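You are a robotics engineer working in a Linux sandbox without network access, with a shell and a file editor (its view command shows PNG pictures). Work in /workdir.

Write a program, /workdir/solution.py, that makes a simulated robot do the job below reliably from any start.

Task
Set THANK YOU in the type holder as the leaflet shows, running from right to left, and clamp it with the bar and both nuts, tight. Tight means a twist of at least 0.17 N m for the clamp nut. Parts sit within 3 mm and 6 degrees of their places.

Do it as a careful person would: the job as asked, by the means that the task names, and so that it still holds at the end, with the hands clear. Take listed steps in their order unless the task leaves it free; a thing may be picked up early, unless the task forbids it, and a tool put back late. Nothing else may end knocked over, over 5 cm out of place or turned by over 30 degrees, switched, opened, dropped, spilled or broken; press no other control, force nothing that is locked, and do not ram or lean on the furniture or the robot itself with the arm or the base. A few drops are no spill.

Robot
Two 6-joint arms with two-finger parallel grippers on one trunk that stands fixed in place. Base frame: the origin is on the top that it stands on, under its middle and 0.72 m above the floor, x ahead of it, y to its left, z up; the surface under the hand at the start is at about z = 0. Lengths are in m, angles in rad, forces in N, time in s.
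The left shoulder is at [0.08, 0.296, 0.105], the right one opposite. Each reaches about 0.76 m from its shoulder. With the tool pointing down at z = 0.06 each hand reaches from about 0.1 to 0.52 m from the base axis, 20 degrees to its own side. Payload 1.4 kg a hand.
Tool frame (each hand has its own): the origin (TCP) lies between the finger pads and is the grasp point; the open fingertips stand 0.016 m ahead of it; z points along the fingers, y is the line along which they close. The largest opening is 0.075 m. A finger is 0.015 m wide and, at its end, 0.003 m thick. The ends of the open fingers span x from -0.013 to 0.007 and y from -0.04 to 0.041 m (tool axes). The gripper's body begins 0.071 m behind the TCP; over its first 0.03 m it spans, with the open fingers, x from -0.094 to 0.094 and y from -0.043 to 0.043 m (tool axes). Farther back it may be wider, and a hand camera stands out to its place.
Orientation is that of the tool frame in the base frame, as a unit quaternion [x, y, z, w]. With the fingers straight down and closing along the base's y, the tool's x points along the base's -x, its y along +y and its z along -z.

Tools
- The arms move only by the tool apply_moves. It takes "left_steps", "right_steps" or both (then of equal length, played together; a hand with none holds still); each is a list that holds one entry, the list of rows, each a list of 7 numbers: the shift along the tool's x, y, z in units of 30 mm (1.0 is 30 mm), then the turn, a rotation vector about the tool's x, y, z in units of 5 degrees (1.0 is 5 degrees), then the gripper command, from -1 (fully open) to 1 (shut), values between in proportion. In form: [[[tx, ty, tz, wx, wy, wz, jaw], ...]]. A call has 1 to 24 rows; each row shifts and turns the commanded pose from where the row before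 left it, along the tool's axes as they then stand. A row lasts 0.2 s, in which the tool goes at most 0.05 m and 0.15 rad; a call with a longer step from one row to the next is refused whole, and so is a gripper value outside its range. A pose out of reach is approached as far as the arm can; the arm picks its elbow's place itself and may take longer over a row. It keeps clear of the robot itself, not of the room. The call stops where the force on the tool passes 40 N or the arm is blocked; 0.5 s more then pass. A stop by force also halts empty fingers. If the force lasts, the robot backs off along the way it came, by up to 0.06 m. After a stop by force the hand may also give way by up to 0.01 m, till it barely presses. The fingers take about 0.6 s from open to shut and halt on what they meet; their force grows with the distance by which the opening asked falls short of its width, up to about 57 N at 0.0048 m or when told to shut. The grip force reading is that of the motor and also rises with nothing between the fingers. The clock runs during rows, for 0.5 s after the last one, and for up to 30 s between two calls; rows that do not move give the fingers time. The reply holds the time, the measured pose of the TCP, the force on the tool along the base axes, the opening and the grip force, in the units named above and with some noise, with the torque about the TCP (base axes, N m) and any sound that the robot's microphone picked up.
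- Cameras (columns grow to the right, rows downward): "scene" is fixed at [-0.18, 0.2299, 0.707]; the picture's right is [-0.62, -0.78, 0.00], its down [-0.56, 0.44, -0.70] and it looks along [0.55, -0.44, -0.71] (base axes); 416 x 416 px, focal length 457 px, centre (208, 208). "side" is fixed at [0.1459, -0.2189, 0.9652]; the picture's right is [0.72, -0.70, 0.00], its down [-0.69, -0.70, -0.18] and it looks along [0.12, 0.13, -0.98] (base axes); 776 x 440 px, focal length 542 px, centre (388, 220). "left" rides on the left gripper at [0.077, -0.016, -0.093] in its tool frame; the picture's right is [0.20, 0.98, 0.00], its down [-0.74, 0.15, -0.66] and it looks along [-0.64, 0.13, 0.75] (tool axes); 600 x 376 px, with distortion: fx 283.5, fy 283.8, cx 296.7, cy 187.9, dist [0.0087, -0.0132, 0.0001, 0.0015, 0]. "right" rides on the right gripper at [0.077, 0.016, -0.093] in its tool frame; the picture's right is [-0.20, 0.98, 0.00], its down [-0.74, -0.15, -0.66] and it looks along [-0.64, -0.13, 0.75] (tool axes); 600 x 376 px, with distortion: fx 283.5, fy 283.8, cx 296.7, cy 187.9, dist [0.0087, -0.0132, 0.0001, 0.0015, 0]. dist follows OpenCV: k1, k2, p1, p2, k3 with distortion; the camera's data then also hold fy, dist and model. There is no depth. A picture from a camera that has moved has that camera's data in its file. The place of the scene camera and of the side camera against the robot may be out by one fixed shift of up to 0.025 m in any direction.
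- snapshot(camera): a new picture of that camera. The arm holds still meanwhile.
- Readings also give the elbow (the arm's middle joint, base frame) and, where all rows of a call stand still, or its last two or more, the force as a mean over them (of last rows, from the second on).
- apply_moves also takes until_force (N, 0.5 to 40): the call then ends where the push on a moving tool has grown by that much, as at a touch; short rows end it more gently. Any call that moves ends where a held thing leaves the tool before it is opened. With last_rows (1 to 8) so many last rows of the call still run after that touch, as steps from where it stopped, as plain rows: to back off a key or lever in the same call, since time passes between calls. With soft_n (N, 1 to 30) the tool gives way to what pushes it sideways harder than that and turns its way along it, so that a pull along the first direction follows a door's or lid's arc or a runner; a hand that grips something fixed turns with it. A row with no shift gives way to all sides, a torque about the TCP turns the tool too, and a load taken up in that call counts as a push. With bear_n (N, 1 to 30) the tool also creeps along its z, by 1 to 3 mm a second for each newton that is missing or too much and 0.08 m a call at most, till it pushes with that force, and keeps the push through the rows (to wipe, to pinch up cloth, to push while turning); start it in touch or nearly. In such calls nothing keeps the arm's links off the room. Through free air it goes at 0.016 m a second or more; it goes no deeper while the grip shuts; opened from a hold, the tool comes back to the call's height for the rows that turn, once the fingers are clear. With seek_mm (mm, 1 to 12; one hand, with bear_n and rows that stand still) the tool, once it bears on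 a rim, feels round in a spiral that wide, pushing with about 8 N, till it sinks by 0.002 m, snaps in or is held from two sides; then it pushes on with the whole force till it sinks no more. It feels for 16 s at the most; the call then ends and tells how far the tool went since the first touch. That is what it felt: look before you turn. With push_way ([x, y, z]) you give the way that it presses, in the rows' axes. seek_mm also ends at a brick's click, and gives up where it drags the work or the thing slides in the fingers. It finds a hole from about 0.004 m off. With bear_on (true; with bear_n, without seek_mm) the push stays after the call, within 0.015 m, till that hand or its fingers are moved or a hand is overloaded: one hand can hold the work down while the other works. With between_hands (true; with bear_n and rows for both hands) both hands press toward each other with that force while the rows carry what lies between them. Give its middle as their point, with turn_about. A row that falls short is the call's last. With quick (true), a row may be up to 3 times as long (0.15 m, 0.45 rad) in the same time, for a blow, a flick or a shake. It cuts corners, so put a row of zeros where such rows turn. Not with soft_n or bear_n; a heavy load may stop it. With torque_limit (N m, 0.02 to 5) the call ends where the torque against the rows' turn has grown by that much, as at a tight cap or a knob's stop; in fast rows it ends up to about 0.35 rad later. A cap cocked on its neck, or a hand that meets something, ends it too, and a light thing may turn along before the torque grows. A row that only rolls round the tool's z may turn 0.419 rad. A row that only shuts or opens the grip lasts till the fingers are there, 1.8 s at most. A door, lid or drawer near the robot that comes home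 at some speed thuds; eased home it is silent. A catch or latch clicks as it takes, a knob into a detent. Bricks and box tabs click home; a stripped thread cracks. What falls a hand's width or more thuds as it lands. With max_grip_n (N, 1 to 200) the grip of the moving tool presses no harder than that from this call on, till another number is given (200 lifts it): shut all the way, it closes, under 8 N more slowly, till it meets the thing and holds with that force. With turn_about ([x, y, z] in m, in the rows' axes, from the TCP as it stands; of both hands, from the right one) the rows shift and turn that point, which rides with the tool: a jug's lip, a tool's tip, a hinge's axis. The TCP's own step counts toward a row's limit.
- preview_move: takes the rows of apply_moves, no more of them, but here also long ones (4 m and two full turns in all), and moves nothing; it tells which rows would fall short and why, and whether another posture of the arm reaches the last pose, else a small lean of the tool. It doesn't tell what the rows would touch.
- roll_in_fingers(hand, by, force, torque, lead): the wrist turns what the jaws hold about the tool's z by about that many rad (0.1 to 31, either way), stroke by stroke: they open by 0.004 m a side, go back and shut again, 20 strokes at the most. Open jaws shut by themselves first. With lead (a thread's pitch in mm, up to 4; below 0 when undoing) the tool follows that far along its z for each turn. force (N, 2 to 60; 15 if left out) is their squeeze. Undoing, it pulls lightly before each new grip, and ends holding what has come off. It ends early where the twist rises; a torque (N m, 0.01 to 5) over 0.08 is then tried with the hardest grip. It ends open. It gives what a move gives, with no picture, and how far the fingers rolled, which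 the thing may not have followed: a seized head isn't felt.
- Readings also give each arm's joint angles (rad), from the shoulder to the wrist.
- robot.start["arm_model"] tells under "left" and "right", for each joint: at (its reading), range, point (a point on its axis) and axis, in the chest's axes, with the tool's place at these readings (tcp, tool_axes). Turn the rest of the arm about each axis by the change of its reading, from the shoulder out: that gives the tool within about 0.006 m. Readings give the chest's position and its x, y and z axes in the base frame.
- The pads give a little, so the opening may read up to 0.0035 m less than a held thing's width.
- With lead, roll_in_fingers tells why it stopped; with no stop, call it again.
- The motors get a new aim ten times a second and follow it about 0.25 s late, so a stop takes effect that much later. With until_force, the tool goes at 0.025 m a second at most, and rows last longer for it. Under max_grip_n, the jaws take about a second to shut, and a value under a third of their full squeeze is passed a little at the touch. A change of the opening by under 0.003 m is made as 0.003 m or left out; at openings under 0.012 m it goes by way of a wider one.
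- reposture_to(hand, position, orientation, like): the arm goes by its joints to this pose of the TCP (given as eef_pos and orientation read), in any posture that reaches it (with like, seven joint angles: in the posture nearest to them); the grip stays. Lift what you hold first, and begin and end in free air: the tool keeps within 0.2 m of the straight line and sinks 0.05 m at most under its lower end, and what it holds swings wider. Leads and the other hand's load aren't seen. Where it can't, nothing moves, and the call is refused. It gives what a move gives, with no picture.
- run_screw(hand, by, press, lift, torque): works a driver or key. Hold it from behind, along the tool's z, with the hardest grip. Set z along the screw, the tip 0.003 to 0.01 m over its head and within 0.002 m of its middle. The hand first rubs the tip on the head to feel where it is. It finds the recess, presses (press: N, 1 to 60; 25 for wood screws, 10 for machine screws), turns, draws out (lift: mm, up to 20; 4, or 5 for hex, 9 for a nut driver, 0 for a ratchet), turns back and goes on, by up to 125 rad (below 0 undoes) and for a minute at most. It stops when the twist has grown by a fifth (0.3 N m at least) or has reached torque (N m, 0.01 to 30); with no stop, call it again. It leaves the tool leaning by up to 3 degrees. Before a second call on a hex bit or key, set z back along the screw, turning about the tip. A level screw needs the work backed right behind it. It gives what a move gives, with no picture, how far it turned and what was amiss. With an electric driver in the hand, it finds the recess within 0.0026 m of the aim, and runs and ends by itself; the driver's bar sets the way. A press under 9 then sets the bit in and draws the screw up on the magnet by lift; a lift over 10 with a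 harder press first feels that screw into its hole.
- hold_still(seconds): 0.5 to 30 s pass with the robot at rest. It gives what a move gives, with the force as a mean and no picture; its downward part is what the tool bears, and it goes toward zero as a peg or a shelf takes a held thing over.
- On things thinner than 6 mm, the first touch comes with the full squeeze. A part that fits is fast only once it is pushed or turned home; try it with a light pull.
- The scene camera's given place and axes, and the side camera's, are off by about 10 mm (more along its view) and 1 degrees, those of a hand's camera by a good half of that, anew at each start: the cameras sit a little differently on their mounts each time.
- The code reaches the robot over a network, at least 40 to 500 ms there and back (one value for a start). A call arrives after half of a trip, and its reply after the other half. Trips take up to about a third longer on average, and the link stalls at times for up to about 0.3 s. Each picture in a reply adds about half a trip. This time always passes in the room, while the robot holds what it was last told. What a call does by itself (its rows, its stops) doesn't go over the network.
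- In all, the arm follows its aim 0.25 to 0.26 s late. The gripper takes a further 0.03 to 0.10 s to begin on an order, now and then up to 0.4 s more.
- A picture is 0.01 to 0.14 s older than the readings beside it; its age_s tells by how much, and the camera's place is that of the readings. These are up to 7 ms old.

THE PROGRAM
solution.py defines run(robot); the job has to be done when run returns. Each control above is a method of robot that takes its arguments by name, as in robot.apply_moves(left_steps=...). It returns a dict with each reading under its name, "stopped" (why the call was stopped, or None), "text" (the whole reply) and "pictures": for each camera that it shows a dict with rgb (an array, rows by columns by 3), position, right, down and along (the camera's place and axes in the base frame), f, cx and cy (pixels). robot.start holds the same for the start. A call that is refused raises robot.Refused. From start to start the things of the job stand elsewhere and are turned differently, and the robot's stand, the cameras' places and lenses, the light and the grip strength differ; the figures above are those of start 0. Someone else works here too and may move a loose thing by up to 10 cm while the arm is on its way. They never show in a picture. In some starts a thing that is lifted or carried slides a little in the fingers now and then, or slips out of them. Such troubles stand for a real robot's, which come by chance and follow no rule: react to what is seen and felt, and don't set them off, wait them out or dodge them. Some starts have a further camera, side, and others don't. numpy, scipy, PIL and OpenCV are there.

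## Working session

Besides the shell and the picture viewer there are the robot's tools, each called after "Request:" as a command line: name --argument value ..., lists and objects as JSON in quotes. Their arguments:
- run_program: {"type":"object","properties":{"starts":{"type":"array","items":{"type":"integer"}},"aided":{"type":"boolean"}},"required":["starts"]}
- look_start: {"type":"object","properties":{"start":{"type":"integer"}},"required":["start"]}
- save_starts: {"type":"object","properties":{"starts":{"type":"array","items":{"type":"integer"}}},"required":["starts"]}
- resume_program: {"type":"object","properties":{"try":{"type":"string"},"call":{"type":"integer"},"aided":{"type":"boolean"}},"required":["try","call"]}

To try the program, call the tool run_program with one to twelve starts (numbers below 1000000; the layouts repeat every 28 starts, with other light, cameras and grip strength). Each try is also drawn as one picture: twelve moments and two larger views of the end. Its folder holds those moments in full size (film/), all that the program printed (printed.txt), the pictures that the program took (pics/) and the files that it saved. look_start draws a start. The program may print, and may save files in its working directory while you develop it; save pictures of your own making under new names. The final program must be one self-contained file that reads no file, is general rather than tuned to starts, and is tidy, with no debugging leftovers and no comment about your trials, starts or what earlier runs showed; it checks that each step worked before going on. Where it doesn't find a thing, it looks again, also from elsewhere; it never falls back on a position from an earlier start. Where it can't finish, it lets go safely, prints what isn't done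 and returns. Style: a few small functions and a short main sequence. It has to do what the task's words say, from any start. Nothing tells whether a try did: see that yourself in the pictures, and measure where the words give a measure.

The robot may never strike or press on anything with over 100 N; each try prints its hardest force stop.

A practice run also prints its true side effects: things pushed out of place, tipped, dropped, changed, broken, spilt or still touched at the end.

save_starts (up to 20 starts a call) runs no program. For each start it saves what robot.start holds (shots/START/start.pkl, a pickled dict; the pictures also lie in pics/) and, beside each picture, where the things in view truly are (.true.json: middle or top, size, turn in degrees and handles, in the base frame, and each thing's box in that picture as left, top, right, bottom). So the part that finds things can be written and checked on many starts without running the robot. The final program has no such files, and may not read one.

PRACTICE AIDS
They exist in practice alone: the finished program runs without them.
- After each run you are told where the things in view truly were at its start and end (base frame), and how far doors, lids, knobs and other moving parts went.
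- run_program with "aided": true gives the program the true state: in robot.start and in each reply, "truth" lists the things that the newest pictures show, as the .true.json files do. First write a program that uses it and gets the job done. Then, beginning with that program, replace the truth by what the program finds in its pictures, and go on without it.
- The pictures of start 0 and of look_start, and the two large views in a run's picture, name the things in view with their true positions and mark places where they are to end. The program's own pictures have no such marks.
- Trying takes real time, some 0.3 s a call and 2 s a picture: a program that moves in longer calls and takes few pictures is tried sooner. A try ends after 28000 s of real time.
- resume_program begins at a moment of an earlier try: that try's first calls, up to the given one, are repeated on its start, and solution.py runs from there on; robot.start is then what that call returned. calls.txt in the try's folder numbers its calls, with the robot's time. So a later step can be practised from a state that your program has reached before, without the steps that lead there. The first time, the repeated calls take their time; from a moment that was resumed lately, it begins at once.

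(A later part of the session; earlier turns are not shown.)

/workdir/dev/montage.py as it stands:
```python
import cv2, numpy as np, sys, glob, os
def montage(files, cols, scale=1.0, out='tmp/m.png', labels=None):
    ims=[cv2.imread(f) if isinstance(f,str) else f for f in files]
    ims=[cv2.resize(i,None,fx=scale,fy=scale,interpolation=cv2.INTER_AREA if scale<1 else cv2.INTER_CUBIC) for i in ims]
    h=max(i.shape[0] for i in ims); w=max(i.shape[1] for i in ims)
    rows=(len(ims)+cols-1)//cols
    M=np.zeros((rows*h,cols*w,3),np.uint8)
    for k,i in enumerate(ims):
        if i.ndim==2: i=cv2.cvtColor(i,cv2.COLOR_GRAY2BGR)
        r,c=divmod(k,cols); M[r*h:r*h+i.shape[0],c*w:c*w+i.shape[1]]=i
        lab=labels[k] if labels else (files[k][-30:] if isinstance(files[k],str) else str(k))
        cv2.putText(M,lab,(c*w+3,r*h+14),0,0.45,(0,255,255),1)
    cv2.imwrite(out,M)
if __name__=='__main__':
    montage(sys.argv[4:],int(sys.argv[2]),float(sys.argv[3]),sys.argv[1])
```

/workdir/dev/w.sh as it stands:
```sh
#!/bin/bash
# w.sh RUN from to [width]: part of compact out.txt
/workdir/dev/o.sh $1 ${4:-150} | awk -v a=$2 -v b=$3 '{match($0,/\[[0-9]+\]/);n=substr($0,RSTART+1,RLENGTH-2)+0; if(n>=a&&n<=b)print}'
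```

```bash
cd /workdir; cat src/e_parts.py
```

```text
# ---------------------------------------------------------------- the parts and their recognition

def arc(x, y, a, b, turn=(0, 360)):
    return (heading(np.linspace(*turn, 13) * DEG)[:, :2] * (a, b) + (x, y)).tolist()


WIDTHS = dict(T=13, H=14.7, A=15.6, N=14.8, K=13.8, Y=13.6, O=16, U=14.3)
STROKES = dict(T=[[(-1, 1), (1, 1)], [(0, 1), (0, -1)]], H=[[(-1, -1), (-1, 1)], [(1, -1), (1, 1)], [(-1, 0), (1, 0)]],
               A=[[(-1, -1), (0, 1), (1, -1)], [(-.6, -.35), (.6, -.35)]], N=[[(-1, 1), (-1, -1), (1, 1), (1, -1)]],
               K=[[(1, -1), (1, 1)], [(-1, 1), (1, -.2)], [(-1, -1), (.35, .15)]], O=[arc(0, 0, 1, 1)],
               Y=[[(-1, 1), (0, 0), (1, 1)], [(0, 0), (0, -1)]], U=[[(-1, 1), *arc(0, -.28, 1, .72, (180, 360)), (1, 1)]])
FACE = grid(np.arange(-6, 6.1, .75), np.arange(-5.25, 10.6, .75), [22.3]) * MM
UPRIGHT, ON_SIDE, ON_END = [np.zeros(3)], [90 * DEG * EY, -90 * DEG * EY], [-90 * DEG * EX, 180 * DEG * EY, 114 * DEG * EX]


class Shape:
    """A part's solids, its edges and the turns in which it can rest. The origin is under its middle."""

    def __init__(self, name, solids, lines, rests, step=2 * MM, marks=()):
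        self.name, self.solids, self.rests = name, solids, frame(rests)
        self.edges, self.step = np.vstack([along(lines, step), *[along([line], .6 * MM) for line in marks]]), step
        self.corners = np.vstack([solid.corners for solid in solids])
        self.middle = EZ * self.corners[:, 2].max() / 2

    def shown(self, poses, view):
        """Which edge points the part itself doesn't hide."""
        eye = carry(inv(poses), view.eye[None])[..., 0, :]
        return ~np.any([solid.hides(self.edges[:, 0], eye, -.2 * MM) for solid in self.solids], 0)


def circle(x, z, radius, corners=16):
    return heading(np.linspace(0, 2 * np.pi, corners + 1)) * radius + [x, 0, z]


def type_shape(name, width, height):
    half, foot = width / 2, 9.2
    profile = [(-11.5, 0), (11.5, 0), (11.5, height), (-6.5, height), (-6.5, foot), (-11.5, foot), (-11.5, 0)]
    lines = [[(x, y, max(z, .6)) for y, z in profile] for x in (-half, half)]
    lines += list(np.swapaxes(lines, 0, 1)[:-1])
    solids = [Solid(MM * grid((-half, half), y, z)) for y, z in (((-6.5, 11.5), (0, height)), ((-11.5, 11.5), (0, foot)))]
    image = np.zeros((300, 300), np.uint8)
    for stroke in STROKES.get(name, ()):
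        cv2.polylines(image, [((np.array(stroke) * (half - 2.4, 6.35) + (15, 17.6)) * 10).round().astype(np.int32)], False, 1, 29)
    for contour in cv2.findContours(image, cv2.RETR_LIST, cv2.CHAIN_APPROX_NONE)[0]:
        lines.append([(x / 10 - 15, y / 10 - 15, 22.3) for x, y in (*contour[::16, 0], contour[0, 0])])
    shape = Shape(name, solids, [np.array(line) * MM for line in lines], UPRIGHT + ON_SIDE + ON_END)
    shape.width, shape.height = width * MM, height * MM
    shape.glyph = blur(image.astype(np.float32), 5)[tuple((FACE[:, 1::-1] / MM * 10 + 150).round().astype(int).T)]
    return shape


LETTERS = {name: type_shape(name, width, 21.2) for name, width in WIDTHS.items()}
UNREAD = [type_shape('unread letter', width, 21.2) for width in (14.4, 13.2, 15.8)]
SPACER = type_shape('spacer', 10, 20)
NUT_RADIUS = .0122
NUT = Shape('nut', [Solid(np.vstack([circle(0, z, NUT_RADIUS, 12)[1:] for z in (0, .008)]))],
            [circle(0, .008, NUT_RADIUS), circle(0, .0005, NUT_RADIUS), circle(0, .008, .003, 8)], UPRIGHT)
BAR = Shape('bar', [box((-.116, .116), (-.012, .012), (0, .004)), box((-.05, .05), (-.003, .003), (0, .012))],
            [outline((-.116, .116), (-.012, .012), z) for z in (0, .004)] + [outline((-.05, .05), (-.003, .003), z) for z in (.004, .0118)] +
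            [circle(x, z, .0034, 8) for x in (-.104, .104) for z in (0, .004)], UPRIGHT + [138 * DEG * EX, -138 * DEG * EX], 4 * MM,
            [[(x, -.0025, z), (x, .0025, z)] for x in (-.05, .05) for z in (.004, .0118)])


class Part:
    """A shape at a pose, with the amount and the share of its edges that were seen there."""

    def __init__(self, shape, pose, score=0., support=0.):
        self.shape, self.pose, self.score, self.support = shape, pose, score, support

    @property
    def middle(self):
        return carry(self.pose, self.shape.middle[None])[0]

    @property
    def solids(self):
        return [solid.moved(self.pose) for solid in self.shape.solids]


def ground(points):
    """The height of the table, the mat or the holder under points."""
    def within(x, y):
        return (points[..., 0] > x[0]) & (points[..., 0] < x[1]) & (points[..., 1] > y[0]) & (points[..., 1] < y[1])
    return np.select([within(SLOT_X, SLOT_Y), within(HOLDER_X, HOLDER_Y), within(MAT_X, MAT_Y)], [SLOT_Z, HOLDER_Z, MAT_Z])


def sight(shape, poses, view, solids):
    """A shape's edge points and directions for each pose, and how much each counts in a view."""
    points, directions = carry(poses, shape.edges[:, 0]), shape.edges[:, 1] @ poses[..., :3, :3].swapaxes(-1, -2)
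    pixels, normal, scale = view.normals(points, directions)
    return points, directions, np.minimum(scale * shape.step / 3, 1) * shape.shown(poses, view) * view.sees(points, solids)


def refine(shape, poses, views, solids, spread, reaches=(4, 2.5, 2)):
    """Fit poses of a shape to the edges in some views; gives them as parts, the best first."""
    centring = frame(place=shape.middle)
    start = poses = poses @ centring
    stiffness = np.diag(np.asarray(spread, float) ** -2)
    for reach in reaches:
        found = []
        for view in views:
            points, directions, weights = sight(shape, poses @ inv(centring), view, solids)
            lever, places, strengths = view.hits('edges', points, directions, reach)
            found.append((twist_rows(lever, points, poses[:, None, :3, 3]), places, strengths, weights))
        rows, places, strengths, weights = (np.concatenate(column, 1) for column in zip(*found))
        step, _, support = settle(rows, places, strengths, np.geomspace(reach / 2, .7, 4), stiffness, gap(start, poses) @ stiffness, .4 * weights)
        poses = nudge(poses, step)
    if shape is NUT:
        poses = from_axes(start[:, :3, 0], poses[:, :3, 2], poses[:, :3, 3])
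    scores, shares = ((support - .35) * weights).sum(1), (support * weights).sum(1) / (weights.sum(1) + 1)
    return sorted(map(Part, [shape] * len(poses), poses @ inv(centring), scores, shares), key=lambda part: -part.score)


def grounded(shape, turns, place):
    """Turned poses of a shape, with their middle over a place and their lowest corner on it."""
    shift = place - carry(turns, shape.middle[None])[..., 0, :]
    shift[..., 2] = place[2] - carry(turns, shape.corners)[..., 2].min(-1)
    return shifted(turns, shift)


def resting_poses(shape, place):
    """The ways a shape can stand or lie about a place, or lean there on the mat's edge."""
    yaws = frame(np.arange(0, 360 if shape is not NUT else 1, 10)[:, None] * DEG * EZ)
    turns = (yaws @ shape.rests[:, None]).reshape(-1, 4, 4)
    around = heading(np.arange(4) * np.pi / 2)
    options = [(turns, level) for level in set(ground(place + .014 * around))]
    for out in around:
        level = ground(place + np.outer([.004, .016], out)).min()
        if level < ground(place - np.outer([.013, .026], out)).max():
            options += [(frame(np.cross(EZ, out) * tilt * DEG) @ turns[:3 * len(yaws)], level) for tilt in (18, 29, 40)]
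    return np.concatenate([grounded(shape, turns, np.r_[place[:2], level]) for turns, level in options])


def distinct(poses, costs, count):
    """The indices of the cheapest poses that differ clearly from one another."""
    best, order = [], np.argsort(costs)[:np.isfinite(costs).sum()]
    while len(best) < count and len(order):
        best.append(order[0])
        order = order[np.linalg.norm(gap(poses[order], poses[order[0]]) / np.repeat([.006, .2], 3), axis=1) > 1]
    return best


def agreement(shape, poses, shifts, view):
    """For each pose and shift, how well a shape's edges agree with a view."""
    points, directions = carry(poses, shape.edges[:, 0]), shape.edges[:, 1] @ poses[:, :3, :3].swapaxes(-1, -2)
    pixels, normal, scale = view.normals(points, directions)
    weights = np.minimum(scale * shape.step / 3, 1) * shape.shown(poses, view)
    middle = points.mean((0, 1))
    moves = (view.project(middle + shifts) - view.project(middle)).astype(np.float32)
    values = view.sample(view.field('rough'), pixels.astype(np.float32)[:, None] + moves[:, None])
    wanted = (doubled(normal) * weights[..., None]).astype(np.float32).reshape(len(poses), -1, 1)
    return (values.reshape(len(poses), len(shifts), -1) @ wanted)[..., 0] - .15 * weights.sum(1, keepdims=True)


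def search(shape, poses, shifts, views, count):
    """The poses, each at its best shift, that agree best with the views."""
    scores = np.vstack([sum(agreement(shape, batch, shifts, view) for view in views)
                        for batch in np.array_split(poses, len(poses) // 36 + 1)])
    best = distinct(poses, -scores.max(1), count)
    return shifted(poses[best], shifts[scores[best].argmax(1)])


def read(part, views, solids):
    """How well each glyph agrees with a letter's face."""
    points = carry(part.pose, FACE + grid([-.7, 0, .7], [-.7, 0, .7], [0])[:, None] * MM)
    glyphs = unit(np.array([shape.glyph - shape.glyph.mean() for shape in LETTERS.values()]))
    total, weights = 0, .15
    for view in views:
        weight = max(0, unit(view.eye - points[4, 0]) @ part.pose[:3, 2] - .2) * view.sees(points[4], solids).mean() ** 4
        face = view.sample(view.rgb[..., 1], view.project(points)).astype(float)
        total = total + weight * (unit(face - face.mean(1, keepdims=True)) @ glyphs.T).max(0)
        weights += weight
    return total / weights


def nearest_views(views, place, solids, count=4):
    """The closest views that show the whole of a small part, from different sides."""
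    probe = place + grid([-.01, .01], [-.01, .01], [0])
    views = [view for view in views if view.sees(probe).all() and view.sees(probe + .006 * EZ, solids).mean() > .4]
    chosen = []
    while views and len(chosen) < count:
        rays = np.array([view.eye - place for view in views])
        alike = sum(np.exp(-np.linalg.norm(unit(rays) - unit(view.eye - place), axis=1) / .4) for view in chosen)
        hidden = np.array([1 - view.sees(probe, solids).mean() for view in views])
        chosen.append(views.pop(np.argmin(np.linalg.norm(rays, axis=1) * (1 + .5 * alike + 2 * hidden))))
    return chosen


LEVEL = [.004, .004, .0004, .01, .01, .15]
LOOSE = [.004, .004, .002, .12, .12, .15]


def bedded(part, views, solids):
    """A part set exactly on level ground if it nearly is; one that is sunk into the ground or floats counts for less."""
    shape, place = part.shape, part.middle
    ups = shape.rests[:, 2, :3]
    up = part.pose[:3, :3] @ ups[np.argmax(ups @ part.pose[2, :3])]
    corners = carry(part.pose, shape.corners)
    level = ground(place)
    if up[2] > np.cos(11 * DEG) and abs(corners[:, 2].min() - level) < 4.5 * MM:
        pose = grounded(shape, frame(np.cross(up, EZ)) @ part.pose, np.r_[place[:2], level])
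        flat = refine(shape, pose[None], views, solids, LEVEL, (2.5, 2))[0]
        if flat.score > .72 * part.score:
            flat.score = max(flat.score, part.score)
            return flat
    core = place + .8 * (corners - place)
    sunk, afloat = (ground(core) - core[:, 2]).max(), (corners[:, 2] - ground(corners)).min()
    part.score *= np.clip(1 - sunk / .004, .3, 1) * np.clip(1.25 - afloat / .006, .6, 1)
    return part


def colour_fits(part, views):
    """Letters are of brass; the other parts are grey."""
    points = part.middle + grid(*[[-.003, 0, .003]] * 3)
    _, green, blue = np.log(np.vstack([view.sample(view.rgb, view.project(points)) for view in views]) + 8.).T
    return (np.median(green - blue) > .22) != (part.shape in (NUT, SPACER))


def recognise(place, views, solids):
    """The small part that best explains the views at a place."""
    shifts = grid(*[np.arange(-9, 10, 1.8) * MM] * 2, [0])
    parts = []
    for shape in (NUT, SPACER, UNREAD[0]):
        poses = search(shape, resting_poses(shape, place), shifts, views[:3], 4 if shape is NUT else 12)
        parts += [part for part in refine(shape, poses, views, solids, LOOSE, (3, 2)) if colour_fits(part, views)]
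    for rank, part in enumerate([part for part in parts if part.shape in UNREAD]):
        match = read(part, views, solids)
        for shape in [list(LETTERS.values())[match.argmax()]] if match.max() > .4 else UNREAD[1:] * (rank < 3):
            parts += refine(shape, part.pose[None], views, solids, LOOSE, (2.5, 2))
    parts = [bedded(part, views, solids) for part in sorted(parts, key=lambda part: -part.score)[:6]]
    return max(parts, key=lambda part: part.score, default=Part(UNREAD, frame(place=place)))


CELLS = grid(np.arange(-.42, .42, .002), np.arange(-.3, .25, .002), [0]).reshape(420, -1, 3)
CELLS[..., 2] = blur(np.where(ground(CELLS) > 0, .018, .008), 2)


def mosaic(views):
    """The mean logarithmic colour of the table's cells, and how well they are seen."""
    total, counts = 0, 0
    for view in views:
        pixels = view.project(CELLS)
        good = view.sample(view.field('free'), pixels) * (np.linalg.norm(CELLS - view.eye, axis=2) < .36)
        total, counts = total + good[..., None] * np.log(view.sample(view.rgb, pixels) + 5.), counts + good
    return total / (counts[..., None] + 1e-9), counts


def strangeness(colours, seen):
    """How far each cell's hue is from any blend of the mat's and the table's."""
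    hues = colours[..., [0, 2]] - colours[..., 1:2]
    mat, table = (hues[seen & (ground(CELLS) == level)] for level in (MAT_Z, 0))
    if min(len(mat), len(table)) < 100:
        return np.zeros(seen.shape)
    mat, table = np.median(mat, 0), np.median(table, 0)
    blend = np.clip((hues - mat) @ (table - mat) / np.sum((table - mat) ** 2), -.3, 1.3)
    return np.linalg.norm(hues - mat - blend[..., None] * (table - mat), axis=2) * seen


def clutter(views, solids):
    """A map of the table that is high where the views show edges that the solids don't explain."""
    total, counts = 0, 0
    for view in views:
        known = view.field('free').copy()
        for solid in solids:
            cv2.fillConvexPoly(known, cv2.convexHull(view.project(solid.corners).round().astype(np.int32)), 0)
        for line in (outline(MAT_X, MAT_Y, z) for z in (0, MAT_Z)):
            cv2.polylines(known, [view.project(along([line], .01)[:, 0]).round().astype(np.int32)], True, 0, 3)
        pixels = view.project(CELLS)
        valid = view.sample(cv2.erode(known, np.ones((5, 5))), pixels)
        edges = view.sample(np.clip(np.linalg.norm(view.field('edges'), axis=2) - .8, 0, 1), pixels)
        cover = blur(valid, 3)
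        good = (cover > .4) & (np.linalg.norm(CELLS - view.eye, axis=2) < .36)
        total, counts = total + good * np.log(blur(edges * valid, 3) / (cover + .05) + .02), counts + good
    return blur(np.exp((total + .5 * np.log(.02)) / (counts + .5)), 1)


def suspects(views, solids, walls):
    """Places where something unknown seems to lie, the most striking first."""
    colours, counts = mosaic(views)
    bare = np.all([solid.distance(CELLS * (1 - EZ) + solid.corners[:, 2].mean() * EZ) > .002 for solid in solids], 0)
    bare &= np.all([solid.distance(CELLS) > .006 for solid in walls], 0)
    strange = np.minimum(strangeness(colours, counts > .9), .35) * bare
    values = (clutter(views, solids) + 1.2 * np.maximum(0, blur(strange, 2.5) - blur(strange, 9))) * bare
    found = (values == cv2.dilate(values, np.ones((9, 9)))) & (values > .07)
    suspects.values = values  #DEV
    return CELLS[found][np.argsort(-values[found])]


def find_leaflet(views):
    """The leaflet is the stretch behind the mat that doesn't look like the table."""
    colours, counts = mosaic(views)
    band = CELLS[0, :, 1] > .225
    strange = ((np.minimum(strangeness(colours, counts > .9), .2) - .1) * (counts > .9))[:, band].mean(1)
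    middle = CELLS[np.convolve(strange, np.ones(210), 'same').argmax(), 0, 0]
    return leaflet(middle - .215, middle + .215)


def fit_bar(middle, views, solids):
    """The best fit of the bar about a guess of its middle's pose: first its roll and height, then its lengthwise place."""
    cover = [view.sees(carry(middle, BAR.edges[:, 0])).sum() / np.linalg.norm(view.eye - middle[:3, 3]) for view in views]
    views = [views[i] for i in np.argsort(cover)[-6:]]
    rolls = grid([0], [0], [-.005, .001, .007], DEG * np.array([0, 15, -15, 30, -30, 138, -138]), [0], [0])
    near = grid([0], [-.003, 0, .003], [-.004, 0, .004], [-.17, 0, .17], [0], [0])
    lengthwise = np.outer(np.arange(-3, 4) * .004, np.eye(6)[0])
    for steps, reaches in ((rolls, (9, 6, 4, 2.5)), (near, (4, 2.5, 2)), (lengthwise, (4, 2.5, 2))):
        poses = middle @ frame(steps[:, 3:], steps[:, :3]) @ frame(place=-BAR.middle)
        bar = refine(BAR, poses, views, solids, [.02, .02, .008, .1, .1, .1], reaches)[0]
        middle = bar.pose @ frame(place=BAR.middle)
    return bar


def find_bar(views, solids, walls):
    """The bar is a long dark strip with brighter ground on both sides."""
    colours, counts = mosaic(views)
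    seen = (counts > .9) & (ground(CELLS) != SLOT_Z) & np.all([solid.distance(CELLS) > 0 for solid in walls], 0)
    dark = np.clip(np.median(colours[seen & (ground(CELLS) == MAT_Z), 1]) - colours[..., 1], 0, .6) * seen
    best, yaws = np.zeros((2,) + dark.shape)
    for yaw in np.arange(0, 180, 2) * DEG:
        x, y, _ = np.abs(grid(np.arange(-66, 67), np.arange(-66, 67), [0]) * .002 @ frame(yaw * EZ)[:3, :3]).T
        strip = np.select([(x < .116) & (y < .011), (x < .13) & (y < .024)], [1., -.6])
        match = cv2.filter2D(dark, -1, strip.reshape(133, 133), borderType=cv2.BORDER_CONSTANT)
        yaws, best = np.where(match > best, yaw, yaws), np.maximum(match, best)
    bars = []
    for _ in range(3):
        guess = frame(yaws.flat[best.argmax()] * EZ, CELLS.reshape(-1, 3)[best.argmax()])
        best[box((-.13, .13), (-.025, .025), (-1, 1)).moved(guess).distance(CELLS) < 0] = 0
        bars.append(fit_bar(guess, views, solids))
    print('bars', [(bar.middle * 1000, round(bar.score)) for bar in bars])  #DEV
    return max(bars, key=lambda bar: bar.score)
```

```bash
cd /workdir; cat src/b_view.py; cat dev/build.py dev/wrap.py dev/s.sh dev/o.sh
```

```text
# ---------------------------------------------------------------- pictures and edge fitting

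LOCATED = .42


def blur(image, sigma):
    return cv2.GaussianBlur(image, (0, 0), sigma)


def slopes(image):
    return cv2.Sobel(image, -1, 1, 0, scale=1 / 8), cv2.Sobel(image, -1, 0, 1, scale=1 / 8)


def doubled(normal):
    """Directions with their angle doubled, so that opposite ones agree."""
    x, y = normal[..., 0], normal[..., 1]
    return np.stack([x * x - y * y, 2 * x * y], -1)


class View:
    """A picture with its camera's pose and the hand that stands in front of it."""

    def __init__(self, picture, width=OPEN):
        self.picture, self.rgb = picture, np.asarray(picture['rgb'])
        self.size = np.array(self.rgb.shape[1::-1])
        self.focal = np.array([picture['f'], picture.get('fy', picture['f'])])
        self.centre = np.array([picture['cx'], picture['cy']]) - .5
        self.dist = np.array(picture.get('dist', np.zeros(5)), float)
        self.read = self.pose = from_axes(picture['right'], picture['along'], picture['position'])
        self.width, self.mount = width, None

    @property
    def eye(self):
        return self.pose[:3, 3]

    @property
    def tool(self):
        return self.pose @ inv(self.mount)

    def project(self, points):
        local = (points - self.eye) @ self.pose[:3, :3]
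        flat = np.clip(local[..., :2] / np.maximum(local[..., 2:], 1e-3), -3, 3)
        x, y = flat[..., 0], flat[..., 1]
        r = np.minimum(x * x + y * y, 2.2)
        k1, k2, p1, p2, k3 = self.dist
        gain = 1 + r * (k1 + r * (k2 + r * k3))
        bent = [x * gain + 2 * p1 * x * y + p2 * (r + 2 * x * x), y * gain + p1 * (r + 2 * y * y) + 2 * p2 * x * y]
        return np.stack(bent, -1) * self.focal + self.centre

    def inside(self, pixels, border=3):
        return ((pixels > border) & (pixels < self.size - 1 - border)).all(-1)

    def sample(self, image, pixels):
        """Read an image of any scale at pixel positions."""
        at = ((pixels + .5) * (image.shape[1] / self.size[0]) - .5).astype(np.float32).reshape(-1, 2)
        rows = np.resize(at, (len(at) // 1024 + 1, 1024, 2))
        values = cv2.remap(image, rows, None, cv2.INTER_LINEAR).reshape((-1,) + image.shape[2:])
        return values[:len(at)].reshape(pixels.shape[:-1] + image.shape[2:])

    @functools.lru_cache(maxsize=40)
    def field(self, name):
        return getattr(self, name)().astype(np.float32)

    def free(self):
        """1 where the room is seen, 0 on the hand and at the picture's border."""
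        mask = np.ones(self.rgb.shape[:2], np.uint8)
        if self.mount is not None:
            for solid in hand_solids(self.width):
                pixels = self.project(carry(self.tool, solid.corners)).round().astype(np.int32)
                cv2.fillConvexPoly(mask, cv2.convexHull(pixels), 0)
        return cv2.erode(mask, np.ones((7, 7)), borderValue=0)

    def greenness(self):
        red, green, _ = cv2.split(blur(self.rgb.astype(np.float32), 1))
        return (green - red) / (green + red + 20)

    def borders(self):
        """The fall of the greenness: the outlines of the mat and of what lies on it."""
        return np.dstack(slopes(-self.field('greenness'))) * self.field('free')[..., None] / .025

    def lines(self):
        """Thin bright lines, by strength and doubled direction."""
        gx, gy = slopes(np.log(blur(self.rgb.astype(np.float32).mean(2), .8) + 15))
        (xx, xy), (_, yy) = slopes(gx), slopes(gy)
        return np.dstack([yy - xx, -2 * xy]) / .008

    def edges(self):
        """Colour edges at twice the resolution, by strength and doubled direction."""
        image = cv2.resize(blur(self.rgb.astype(np.float32), .6), None, fx=2, fy=2, interpolation=cv2.INTER_CUBIC)
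        gx, gy = slopes(image)
        field = blur(np.dstack([(gx * gx - gy * gy).sum(2), 2 * (gx * gy).sum(2)]), .8)
        field /= np.sqrt(np.linalg.norm(field, axis=2, keepdims=True)) + 1e-6
        return field / (.03 * cv2.resize(blur(self.rgb.astype(np.float32).mean(2), 5) + 40, None, fx=2, fy=2))[..., None]

    def rough(self):
        """Edges of capped strength, blurred for a search."""
        field = self.field('edges')
        return cv2.resize(blur(field / np.maximum(1, np.linalg.norm(field, axis=2, keepdims=True)), 2), tuple(self.size))

    def sees(self, points, solids=()):
        """Whether points are in the picture and hidden neither by the hand nor by the solids."""
        seen = self.inside(self.project(points))
        for solid in solids:
            seen[seen] = ~solid.hides(points[seen], self.eye, -.2 * MM)
        if self.mount is not None:
            doubt = seen & (self.sample(self.field('free'), self.project(points)) < .5)
            local, hidden = carry(inv(self.tool), points[doubt]), False
            for solid in hand_solids(self.width):
                hidden = hidden | solid.hides(local, self.mount[:3, 3], .5 * MM)
            seen[doubt] = ~hidden
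        return seen

    def normals(self, points, directions):
        """Pixels of edge points, the edges' normals there, and their length in pixels per metre."""
        pixels = self.project(points)
        run = (self.project(points + 1e-4 * directions) - pixels) / 1e-4
        return pixels, unit(run[..., ::-1] * [-1, 1]), np.linalg.norm(run, axis=-1)

    def hits(self, name, points, directions, reach):
        """Where a field peaks across model edges.

        Gives each point's pixels per metre of shift along the three axes, and the offsets and
        strengths of the peaks on its normal.
        """
        pixels, normal, _ = self.normals(points, directions)
        step = .5 if reach < 5 else 1
        offsets = np.arange(-reach - step, reach + 1.5 * step, step)
        values = self.sample(self.field(name), pixels[..., None, :] + offsets[:, None] * normal[..., None, :])
        values = np.einsum('...sk,...k->...s', values, (normal if name == 'borders' else doubled(normal)).astype(np.float32))
        a, b, c = values[..., :-2], values[..., 1:-1], values[..., 2:]
        strength = np.where((b > a) & (b >= c) & (b > .2), np.minimum(b, 1 + .1 * b), 0)
        place = offsets[1:-1] + step * .5 * (a - c) / np.minimum(a - 2 * b + c, -1e-6)
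        best = np.argsort(-strength, -1)[..., :3 if reach < 10 else 8]
        lever = [((self.project(points + 1e-5 * axis) - pixels) * normal).sum(-1) / 1e-5 for axis in np.eye(3)]
        return np.stack(lever, -1), np.take_along_axis(place, best, -1), np.take_along_axis(strength, best, -1)


def twist_rows(lever, points, pivot):
    """How edge points move across their edges as their body shifts, and turns about a pivot."""
    return np.concatenate([lever, np.cross(points - pivot, lever)], -1)


def settle(rows, places, strengths, sigmas, stiffness, pull, weights=1.):
    """The step that best lays edge points on their peaks, with ever narrower matching.

    Gives the step, the information matrix and each point's support, from 0 to about 1.
    """
    step = np.zeros(rows.shape[:-2] + rows.shape[-1:])
    for sigma in sigmas:
        miss = places - rows @ step[..., None]
        share = strengths * np.exp(-.5 * (miss / sigma) ** 2)
        share *= np.asarray(weights)[..., None] / (share.sum(-1, keepdims=True) + .25) / sigma ** 2
        information = (rows.swapaxes(-1, -2) * share.sum(-1)[..., None, :]) @ rows + stiffness
        force = ((share * places).sum(-1)[..., None] * rows).sum(-2) + pull
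        step = np.linalg.solve(information, force[..., None])[..., 0]
    miss = places - rows @ step[..., None]
    return step, information, (np.minimum(strengths, 1) * np.exp(-.5 * (miss / sigma) ** 2)).max(-1)


def landmarks(view, reach):
    """The mat's and the holder's edges in a view: rows for the camera's pose, and the peaks."""
    kinds = [('borders', MAT_EDGES), ('borders', HOLDER_EDGES)] if reach > 10 else [
        ('borders', MAT_EDGES), ('edges', HOLDER_EDGES), ('edges', SLOT_EDGES), ('lines', MAT_LINES)]
    found = []
    for name, model in kinds:
        points, directions = model[view.sees(model[:, 0], [HOLDER])].swapaxes(0, 1)
        lever, places, strengths = view.hits(name, points, directions, reach)
        found.append((-twist_rows(lever, points, view.eye), places, strengths))
    return [np.concatenate(column) for column in zip(*found)]


def align(view, expected, stiffness, reaches):
    """Fit a view's pose to the landmarks. Gives the share of them that was found, and the information matrix."""
    view.pose = expected
    for reach in reaches:
        step, information, support = settle(*landmarks(view, reach), np.geomspace(reach / 2, max(.6, reach / 10), 5),
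                                            stiffness, stiffness @ gap(expected, view.pose), .1)
        view.pose = nudge(view.pose, step)
    return support.sum() / (len(support) + 10), information


def find_mat(pictures):
    """The holder's frame in the robot's, roughly, from the fixed cameras."""
    cells = grid(np.arange(-.3, .9, .01), np.arange(-.8, .8, .01), [MAT_Z])
    green = []
    for view in map(View, pictures):
        pixels = view.project(cells)
        green.append(np.clip(view.sample(view.field('greenness'), pixels) * 8, -.5, 1) * view.inside(pixels))
    green = np.mean(green, 0).reshape(120, 160).astype(np.float32)
    best = []
    for angle in np.arange(0, 360, 2) * DEG:
        x, y, _ = (grid(np.arange(-35, 36), np.arange(-35, 36), [0]) * .01 @ frame(angle * EZ)[:3, :3]).T
        beyond = np.maximum(np.abs(x) - MAT_X[1], np.abs(y - np.mean(MAT_Y)) - np.ptp(MAT_Y) / 2)
        holder = (np.abs(x) < HOLDER_X[1]) & (np.abs(y) < HOLDER_Y[1])
        match = cv2.filter2D(green, -1, np.where(holder, -1., np.where(beyond < 0, 1., -1. * (beyond < .04))).reshape(71, 71))
        match = np.where(cells @ heading(angle + np.pi / 2) > 0, match.ravel(), -np.inf)
        best.append((match.max(), angle, cells[match.argmax()] * [1, 1, 0]))
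    _, angle, place = max(best, key=lambda entry: entry[0])
    return frame(angle * EZ, place)


def find_mount(views, nominal):
    """The hand camera's true pose in the tool frame, from the open fingers in its pictures."""
    lines = [FINGER_OUTER[:3], FINGER_OUTER[3:], FINGER_INNER, MM * np.array([(6.5, .7, 16), (6.5, 2.2, 16)])]
    points, directions = along([side for line in lines for side in both_fingers(line, OPEN)], 1.5 * MM).swapaxes(0, 1)
    view = View(dict(views[0].picture))
    view.pose = nominal
    view.field = {name: np.median([other.field(name) for other in views], 0) for name in ('edges', 'rough')}.get
    shifts = grid(*[np.arange(-24, 25, 1.5) * MM] * 3)
    wanted = doubled(view.normals(points, directions)[1])
    score = [(view.sample(view.field('rough'), view.project(points - part[:, None])) * wanted).sum((1, 2))
             for part in np.array_split(shifts, 16)]
    view.pose = shifted(nominal, shifts[np.concatenate(score).argmax()])
    stiffness = np.diag(np.repeat([.02, .003], 3) ** -2)
    for reach in (4, 3, 2):
        lever, places, strengths = view.hits('edges', points, directions, reach)
        step, _, support = settle(-twist_rows(lever, points, view.eye), places, strengths,
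                                  np.geomspace(reach / 2, .5, 5), stiffness, stiffness @ gap(nominal, view.pose))
        view.pose = nudge(view.pose, step)
    if support.mean() < .5:
        raise Trouble('the fingers are not recognised in the hand camera')
    return view.pose
import sys,glob,re
src=''.join(open(f).read() for f in sorted(glob.glob('/workdir/src/*.py')))
open('/workdir/dev/main.py','w').write(src+'\ndef checkpoint(*a):pass\n')
clean=''.join(l for l in src.splitlines(True) if not l.rstrip().endswith('#DEV'))
mode=sys.argv[1] if len(sys.argv)>1 else 'main'
if mode=='final': open('/workdir/solution.py','w').write(clean)
elif mode!='none':
    exp='' if mode=='main' else open(f'/workdir/dev/{mode}.py').read()
    wrap=open('/workdir/dev/wrap.py').read()
    open('/workdir/solution.py','w').write(src+'\n'+exp+'\n'+wrap)
print(len(clean.splitlines()),'lines')
import pickle as _pk, sys as _sys, time as _time, traceback as _tb
class _Logged:
    def __init__(s,robot):
        s._r=robot;s.start=robot.start;s.Refused=robot.Refused;s._f=open('log.pkl','wb');s.n=0;s._put('start',{},robot.start)
    def _put(s,name,kw,r):
        if isinstance(r,dict) and r.get('pictures') and name!='start':
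            r=dict(r);r['pictures']={c:{k:v for k,v in p.items() if k!='rgb'} for c,p in r['pictures'].items()}
        _pk.dump((name,kw,r),s._f);s._f.flush()
    def __getattr__(s,name):
        def call(**kw):
            s.n+=1
            try: r=getattr(s._r,name)(**kw)
            except s.Refused as e:
                s._put(name,kw,str(e));raise
            s._put(name,kw,r);return r
        return call
_run=run
def run(robot):
    cv2.setNumThreads(1)
    lg=_Logged(robot);out=_sys.stdout;f=open('out.txt','w',buffering=1)
    class Tee:
        fresh=True
        def write(s,t):
            f.write((f'[{lg.n}] ' if s.fresh else '')+t);s.fresh=t.endswith('\n')
        def flush(s): pass
    _sys.stdout=Tee();t=_time.time()
    np.set_printoptions(suppress=True,linewidth=200,precision=2)
    try: _run(lg)
    except Exception: f.write(_tb.format_exc());out.write(_tb.format_exc()[-600:])
    finally:
        _sys.stdout=out;f.close();print('real',round(_time.time()-t),'cpu',round(_time.process_time()),'|',open('out.txt').read().strip().split('\n')[-1][:200])
_SH={s.name:s for s in [*LETTERS.values(),UNREAD[0],SPACER,NUT,BAR]}
def checkpoint(bench,tag):
    class P(_pk.Pickler):
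        def persistent_id(s,o): return 'robot' if isinstance(o,_Logged) else o.name if isinstance(o,Shape) else o.__name__ if isinstance(o,type) and globals().get(o.__name__) is o and o is not Rotation else None
    with open(f'state_{tag}.pkl','wb') as f:P(f).dump(bench)
    print('CHECKPOINT',tag,'call',bench.arm.robot.n,'t',bench.arm.reply.get('time_s'))
def restore(robot,path):
    class U(_pk.Unpickler):
        def persistent_load(s,k): return robot if k=='robot' else _SH.get(k) or globals()[k]
    return U(open(path,'rb')).load()
#!/bin/bash
# s.sh RUNNO: mishaps of all starts in a run
for d in /workdir/runs/$1_start*; do echo "== ${d##*/} $(grep -c RETRY $d/out.txt) retries, $(grep -c set_down $d/out.txt) set_downs, $(grep -c '] bars' $d/out.txt) surveys, $(grep -c '] peck' $d/out.txt) pecks, cp: $(grep CHECKP $d/out.txt | awk '{printf $5" "}')"; grep -E '^\[[0-9]+\] (seat_type|lay_bar|clamp|Stopped|THANK)|Error' $d/out.txt | cut -c1-130; done
#!/bin/bash
# o.sh RUN : compact out.txt
cat /workdir/runs/$1*/out.txt | cut -c1-${2:-200} | awk '/  miss/{m=$0;n++;next} {if(n)print n,m;n=0;print}'
```

```bash
cd /workdir; dev/s.sh 033; dev/s.sh 032; dev/s.sh 031; cat dev/again.py dev/views.py dev/pic.py
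```

```text
== 033_start47 0 retries, 1 set_downs, 1 surveys, 0 pecks, cp: 65 161 254 339 420 504 582 700 
== 033_start54 0 retries, 1 set_downs, 1 surveys, 0 pecks, cp: 64 155 243 330 416 507 591 731 
== 033_start61 0 retries, 4 set_downs, 1 surveys, 0 pecks, cp: 66 153 300 383 471 587 666 789 
== 033_start64 0 retries, 0 set_downs, 1 surveys, 0 pecks, cp: 65 145 225 309 393 478 561 638 
== 032_start34 0 retries, 2 set_downs, 2 surveys, 4 pecks, cp: 71 114 159 306 348 393 439 515 554 590 633 682 739 921 
[1102] THANK YOU is set and clamped.
== 032_start47 6 retries, 3 set_downs, 1 surveys, 0 pecks, cp: 65 138 181 218 294 370 420 531 569 613 656 
[435] seat_type: right hand out of reach, approached as far as the arm can
[671] seat_type: right hand out of reach, approached as far as the arm can
[687] seat_type: right hand out of reach, approached as far as the arm can
[703] seat_type: right hand out of reach, approached as far as the arm can
[717] seat_type: right hand out of reach, approached as far as the arm can
[732] seat_type: right hand out of reach, approached as far as the arm can
[734] Stopped, as right hand out of reach, approached as far as the arm can. Not done: the spacer at place 11 from the right, the 
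== 032_start48 1 retries, 5 set_downs, 1 surveys, 3 pecks, cp: 65 106 145 188 223 337 383 472 508 546 588 627 724 905 
[1097] THANK YOU is set and clamped.
== 032_start54 7 retries, 12 set_downs, 7 surveys, 6 pecks, cp: 65 116 214 256 326 366 408 680 816 900 958 1487 1606 1799 
[484] seat_type: a pose is out of reach
[524] seat_type: a pose is out of reach
[617] seat_type: a pose is out of reach
[693] seat_type: the Y is not where it was
[971] seat_type: the spacer is not where it was
[1139] seat_type: the spacer is not where it was
[1228] seat_type: the spacer is not where it was
[1973] THANK YOU is set and clamped.
== 032_start58 0 retries, 5 set_downs, 1 surveys, 4 pecks, cp: 67 110 152 225 262 302 345 389 483 521 558 662 727 893 
[176] seat_type: stopped in row 3 (right hand): the force on the tool passed its limit at 40 N (the readings are from after the st
[1066] THANK YOU is set and clamped.
== 032_start59 0 retries, 0 set_downs, 1 surveys, 0 pecks, cp: 
== 032_start61 0 retries, 0 set_downs, 6 surveys, 0 pecks, cp: 65 110 
[461] Stopped, as the T is not found. Not done: the T at place 2 from the right, the H at place 3 from the right, the A at place 4
== 032_start64 2 retries, 0 set_downs, 1 surveys, 0 pecks, cp: 65 
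[124] seat_type: the spacer is not where it was
[134] seat_type: there is no way to grip the spacer
[145] seat_type: there is no way to grip the spacer
[155] seat_type: there is no way to grip the spacer
[166] seat_type: there is no way to grip the spacer
[167] Stopped, as there is no way to grip the spacer. Not done: the spacer at place 1 from the right, the T at place 2 from the ri
== 031_start30 0 retries, 0 set_downs, 0 surveys, 0 pecks, cp: 
[2] Stopped, as left hand out of reach, approached as far as the arm can. Not done: the spacer at place 1 from the right, the T at
== 031_start31 0 retries, 2 set_downs, 0 surveys, 0 pecks, cp: 64 106 181 219 289 
[332] seat_type: the N is not where it was
[345] seat_type: the N is not where it was
[360] seat_type: the N is not where it was
[375] seat_type: the N is not where it was
[390] seat_type: the N is not where it was
[391] Stopped, as the N is not where it was. Not done: the N at place 5 from the right, the K at place 6 from the right, the space
== 031_start33 0 retries, 3 set_downs, 0 surveys, 0 pecks, cp: 65 217 
[107] seat_type: the spacer is not where it was
[439] seat_type: the T is not found
[643] seat_type: the T is not found
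[844] seat_type: the T is not found
[1042] seat_type: the T is not found
[1246] seat_type: the T is not found
[1247] Stopped, as the T is not found. Not done: the T at place 2 from the right, the H at place 3 from the right, the A at place 
== 031_start36 0 retries, 1 set_downs, 0 surveys, 0 pecks, cp: 65 102 170 208 244 360 
[395] seat_type: stopped in row 4 (right hand): the held thing left the tool; the commanded pose is now the measured one
[412] seat_type: the K is not where it was
[426] seat_type: the K is not where it was
[440] seat_type: the K is not where it was
[454] seat_type: the K is not where it was
[455] Stopped, as the K is not where it was. Not done: the K at place 6 from the right, the spacer at place 7 from the right, the 
== 031_start41 0 retries, 1 set_downs, 0 surveys, 0 pecks, cp: 67 
[106] seat_type: the spacer is not where it was
[116] seat_type: there is no way to grip the spacer
[197] seat_type: the spacer is not where it was
[208] seat_type: there is no way to grip the spacer
[252] seat_type: the spacer does not sit in the slot
[253] Stopped, as the spacer does not sit in the slot. Not done: the spacer at place 1 from the right, the T at place 2 from the r
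== 031_start43 0 retries, 8 set_downs, 0 surveys, 0 pecks, cp: 67 103 678 724 761 798 1044 1097 1137 1173 1219 
[1055] seat_type: there is no way to grip the spacer
[1230] seat_type: there is no way to grip the spacer
[1241] seat_type: there is no way to grip the spacer
[1253] seat_type: there is no way to grip the spacer
TypeError: 'int' object is not subscriptable
== 031_start49 0 retries, 4 set_downs, 0 surveys, 0 pecks, cp: 64 195 232 268 307 347 388 494 531 566 607 
[101] seat_type: the spacer is not where it was
[150] seat_type: there is no way to grip the spacer
[808] seat_type: the spacer is not found
[1010] seat_type: the spacer is not found
[1115] seat_type: the spacer does not sit in the slot
[1303] seat_type: there is no way to grip the spacer
[1314] seat_type: there is no way to grip the spacer
[1315] Stopped, as there is no way to grip the spacer. Not done: the spacer at place 11 from the right, the bar, the right nut, th
== 031_start56 0 retries, 0 set_downs, 0 surveys, 0 pecks, cp: 66 107 150 
[187] seat_type: the H is not where it was
[201] seat_type: the H is not where it was
[215] seat_type: the H is not where it was
[229] seat_type: the H is not where it was
[243] seat_type: the H is not where it was
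[244] Stopped, as the H is not where it was. Not done: the H at place 3 from the right, the A at place 4 from the right, the N at 
"""upto(run,n): replay a run's own program from the checkpoint before call n; gives module, bench, {call: view}"""
import re,types,contextlib,io
from replay import *
from montage import montage
def upto(run,n,first=None,quiet=True):
    R=Replay(run);M=types.ModuleType('sol');sys.modules['sol']=M
    exec(compile(open(R.d+'/solution.py').read(),'solution.py','exec'),M.__dict__);cv2.setNumThreads(1)
    cps=[(int(t),int(c)) for t,c in re.findall(r'CHECKPOINT (\d+) call (\d+)',open(R.d+'/out.txt').read()) if int(c)<=(first or n)]
    R.L=R.L[:n+1] if R.number(0) is not None else 0
    V={};M.notes=[];loc=M.Arm.locate
    def locate(s,v):
        v.call=R.n;V[R.n]=v;return loc(s,v)
    M.Arm.locate=locate;M.checkpoint=lambda *a:None
    class U(pickle.Unpickler):
        def persistent_load(s,k): return R if k=='robot' else M._SH.get(k) or M.__dict__[k]
    box=[];B=M.Bench.__init__
    M.Bench.__init__=lambda s,a:(B(s,a),box.append(s))[0]
    with contextlib.suppress(End),contextlib.redirect_stdout(io.StringIO() if quiet else sys.stdout):
        if not cps: M._run(R)
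        else:
            t,R.n=cps[-1];box.append(U(open(f'{R.d}/state_{t}.pkl','rb')).load())
            steps=[(M.seat_type,i) for i in range(11)]+[(M.lay_bar,),(M.clamp,M.STUD_X[0]),(M.clamp,M.STUD_X[1])]
            with contextlib.suppress(M.Trouble):
                for s in steps[t:]: M.attempt(s[0],box[0],*s[1:])
    return M,box[0] if box else None,V
def crop(M,v,p,r=.03,models=(),size=380):
    u=v.project(p);k=r*v.focal[0]/np.linalg.norm(v.eye-p);sc=size/2/k
    A=np.array([[sc,0,size/2-u[0]*sc],[0,sc,size/2-u[1]*sc]]);im=cv2.warpAffine(v.rgb[...,::-1].copy(),A,(size,size),flags=cv2.INTER_CUBIC)
    im=(255*(im/255)**.7).astype(np.uint8)
    for P in models:
        if hasattr(P,'shape') and hasattr(P,'pose'):P=M.carry(P.pose,P.shape.edges[P.shape.shown(P.pose,v),0])
        for w in (v.project(P)-u)*sc+size/2:
            if abs(w).max()<2000:cv2.circle(im,tuple((w*16).astype(int)),14,(0,0,255),-1,cv2.LINE_AA,4)
    cv2.putText(im,str(getattr(v,'call','')),(5,20),0,.6,(0,255,255),2)
    return im
def show(ims,c=4):
    ims=list(ims)
    while len(ims)%c and len(ims)>c:ims.append(0*ims[0])
    cv2.imwrite('/workdir/tmp/a.png',np.vstack([np.hstack(ims[i:i+c]) for i in range(0,len(ims),c)]))
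def tell(bench):
    for p in bench.loose: print(p.shape.name,p.middle*1000,round(np.degrees(np.arccos(min(1,p.pose[2,2])))),round(p.score),round(p.support,2))
def bench_of(run,tag):
    import main as M
    R=Replay(run);SH={s.name:s for s in [*M.LETTERS.values(),M.UNREAD[0],M.SPACER,M.NUT,M.BAR]}
    class U(pickle.Unpickler):
        def persistent_load(s,k): return R if k=='robot' else SH.get(k) or M.__dict__[k]
    return U(open(f'{R.d}/state_{tag}.pkl','rb')).load()
"""views_of(run): all snapshots of a run, located with the CURRENT main (no replay of decisions)"""
from again import *
import main as M
cv2.setNumThreads(1)
def views_of(run,upto=10**6,hook=None):
    R=Replay(run);pictures=R.start['pictures']
    arm=M.Arm(R,'right',M.find_mat([pictures[n] for n in ('scene','side') if n in pictures]));V={};first=[]
    ncal=int(re.match(r'\[(\d+)\]',open(R.d+'/out.txt').read())[1])
    for n in range(1,min(upto+1,len(R.L))):
        name,kw,r=R.L[n]
        if name=='snapshot':
            R.n=n-1;v=arm.snapshot();v.call=n;V[n]=v;v.truth=r.get('truth')
            if n>ncal:
                if hook:hook(arm,v)
                arm.locate(v)
            else:first.append(v)
        elif isinstance(r,dict) and 'right_joint angles' in r and name!='preview_move':
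            arm.reply=r;arm.track(np.delete(arm.reading('joint angles'),2))
        if n==ncal:
            with contextlib.redirect_stdout(io.StringIO()):arm.calibrate(first)
            arm.walls=[M.leaflet(),*M.furniture(arm)]
    return arm,V
import sys
from replay import *
from montage import montage
def pic(run,n,box=(130,90,430,376),scale=2):
    R=Replay(run);im=R.reply(n)['pictures']['right']['rgb'][...,::-1]
    im=cv2.resize(im[box[1]:box[3],box[0]:box[2]],None,fx=scale,fy=scale,interpolation=cv2.INTER_CUBIC)
    im=(255*(im/255)**.7).astype(np.uint8);cv2.putText(im,f'{run[-2:]}:{n}',(5,20),0,.7,(0,255,255),2);return im
if __name__=='__main__':
    ims=[];box=(130,90,430,376);scale=1.7
    for a in sys.argv[1:]:
        if a=='full':box=(0,0,600,376);scale=1.25;continue
        if a=='zoom':box=(200,150,380,330);scale=2.8;continue
        if '_' in a:run=a;continue
        ims.append(pic(run,int(a),box,scale))
    c=2 if box[0]==0 else 3
    while len(ims)%c and len(ims)>c:ims.append(0*ims[0])
    cv2.imwrite('/workdir/tmp/a.png',np.vstack([np.hstack(ims[i:i+c]) for i in range(0,len(ims),c)]))
```

```bash
cd /workdir; dev/w.sh 032_start64 100 135 | cut -c1-180; grep -n snapshot runs/032_start64/calls.txt | sed -n 28,45p | cut -c1-60 | tr '\n' ' '; cd dev; OMP_NUM_THREADS=1 python3 pic.py 032_start64 full 124 128 131 134
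```

```text
3 [102]   miss [-0.28 -0.19 -0.35 -0.4   0.08 -0.02]
[103] hold spacer [-0.1  -0.08  0.09  0.15 -0.11  0.03] 18 19 0.69 0.0169
[104]  step (-6, 3, -4.5, 14) [ 0.73  0.74  0.48 -0.03  0.13 -0.09] [0.1 0.8 3.8]
[105]  step (-6, -2, -6, 14) [ 0.95  3.07  1.23  0.4  -0.14 -0.11] [5.  4.  0.7]
[106]  step (-6, -1.5, -6) [ 1.01  3.68  2.92  1.08 -0.45  0.18] [-5.3 -4.1 -1.8]
[107]  step (-6, -0.5, -8.5) [ 0.86  2.63  5.39  1.09 -0.4   0.06] [-1.3 -1.6  4.6]
[107] RETRY
[108]  step (-6, 0, 8) [-0.28 -0.99 -2.92 -0.72  0.23 -0.15] [-4.8 -3.9 -2.8]
[109] hold spacer [ 0.1   0.18 -0.03 -0.22  0.26  0.15] 24 24 0.8 0.0169
4 [113]   miss [-0.04  0.66 -0.51  0.17  0.26 -0.39]
[114] hold spacer [-0.09 -0.26  0.11  0.29 -0.05 -0.16] 14 16 0.62 0.0169
[115]  step (-6, 3, -4.5, 14) [-0.1   0.68  1.02  0.19  0.05 -0.05] [0.7 0.7 3.2]
[116]  step (-6, -2, -6, 14) [ 1.48  2.78  1.23  0.77 -0.29  0.04] [5.2 4.6 2.2]
[117]  step (-6, -1.5, -6) [ 1.47  0.85  1.59  0.54 -0.27 -0.14] [-6.  -5.1 -2.2]
[118]  step (-6, -0.5, -8.5) [ 1.45  0.71  1.57  0.44 -0.14 -0.43] [ 0.2 -1.   3.3]
[119]  step (3, 0, -8) [-4.05  0.45  1.18  0.33  0.96  0.12] [-8.2 -1.7 -2.4]
[120]  step (0, 0, -9.5) [-2.03  0.18 -0.37  0.44  0.61 -0.29] [1.4 0.6 2.9]
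[124] sight spacer [-10.    -0.64  -0.02   0.17  -0.06   4.9 ] 2 0.38 0.62
[124] seat_type: the spacer is not where it was
[134] examine True spacer spacer [64.64 -2.4  24.75] 91 23 0.76 3
[134] plan spacer 0 inf inf tool z [ 1.   -0.    0.01] [-4.4  2.5 26.8]
[134] seat_type: there is no way to grip the spacer
86:86 193.2 s snapshot 89:89 199.6 s snapshot 93:93 206.2 s snapshot 99:99 218.0 s snapshot 103:103 224.8 s snapshot 109:109 236.5 s snapshot 114:114 245.1 s snapshot 124:124 264.0 s snapshot 128:128 270.8 s snapshot 131:131 276.4 s snapshot 134:134 282.7 s snapshot 138:138 299.7 s snapshot 141:141 305.5 s snapshot 145:145 315.8 s snapshot 149:149 329.0 s snapshot 152:152 334.9 s snapshot 155:155 341.1 s snapshot 159:159 354.8 s snapshot 
```

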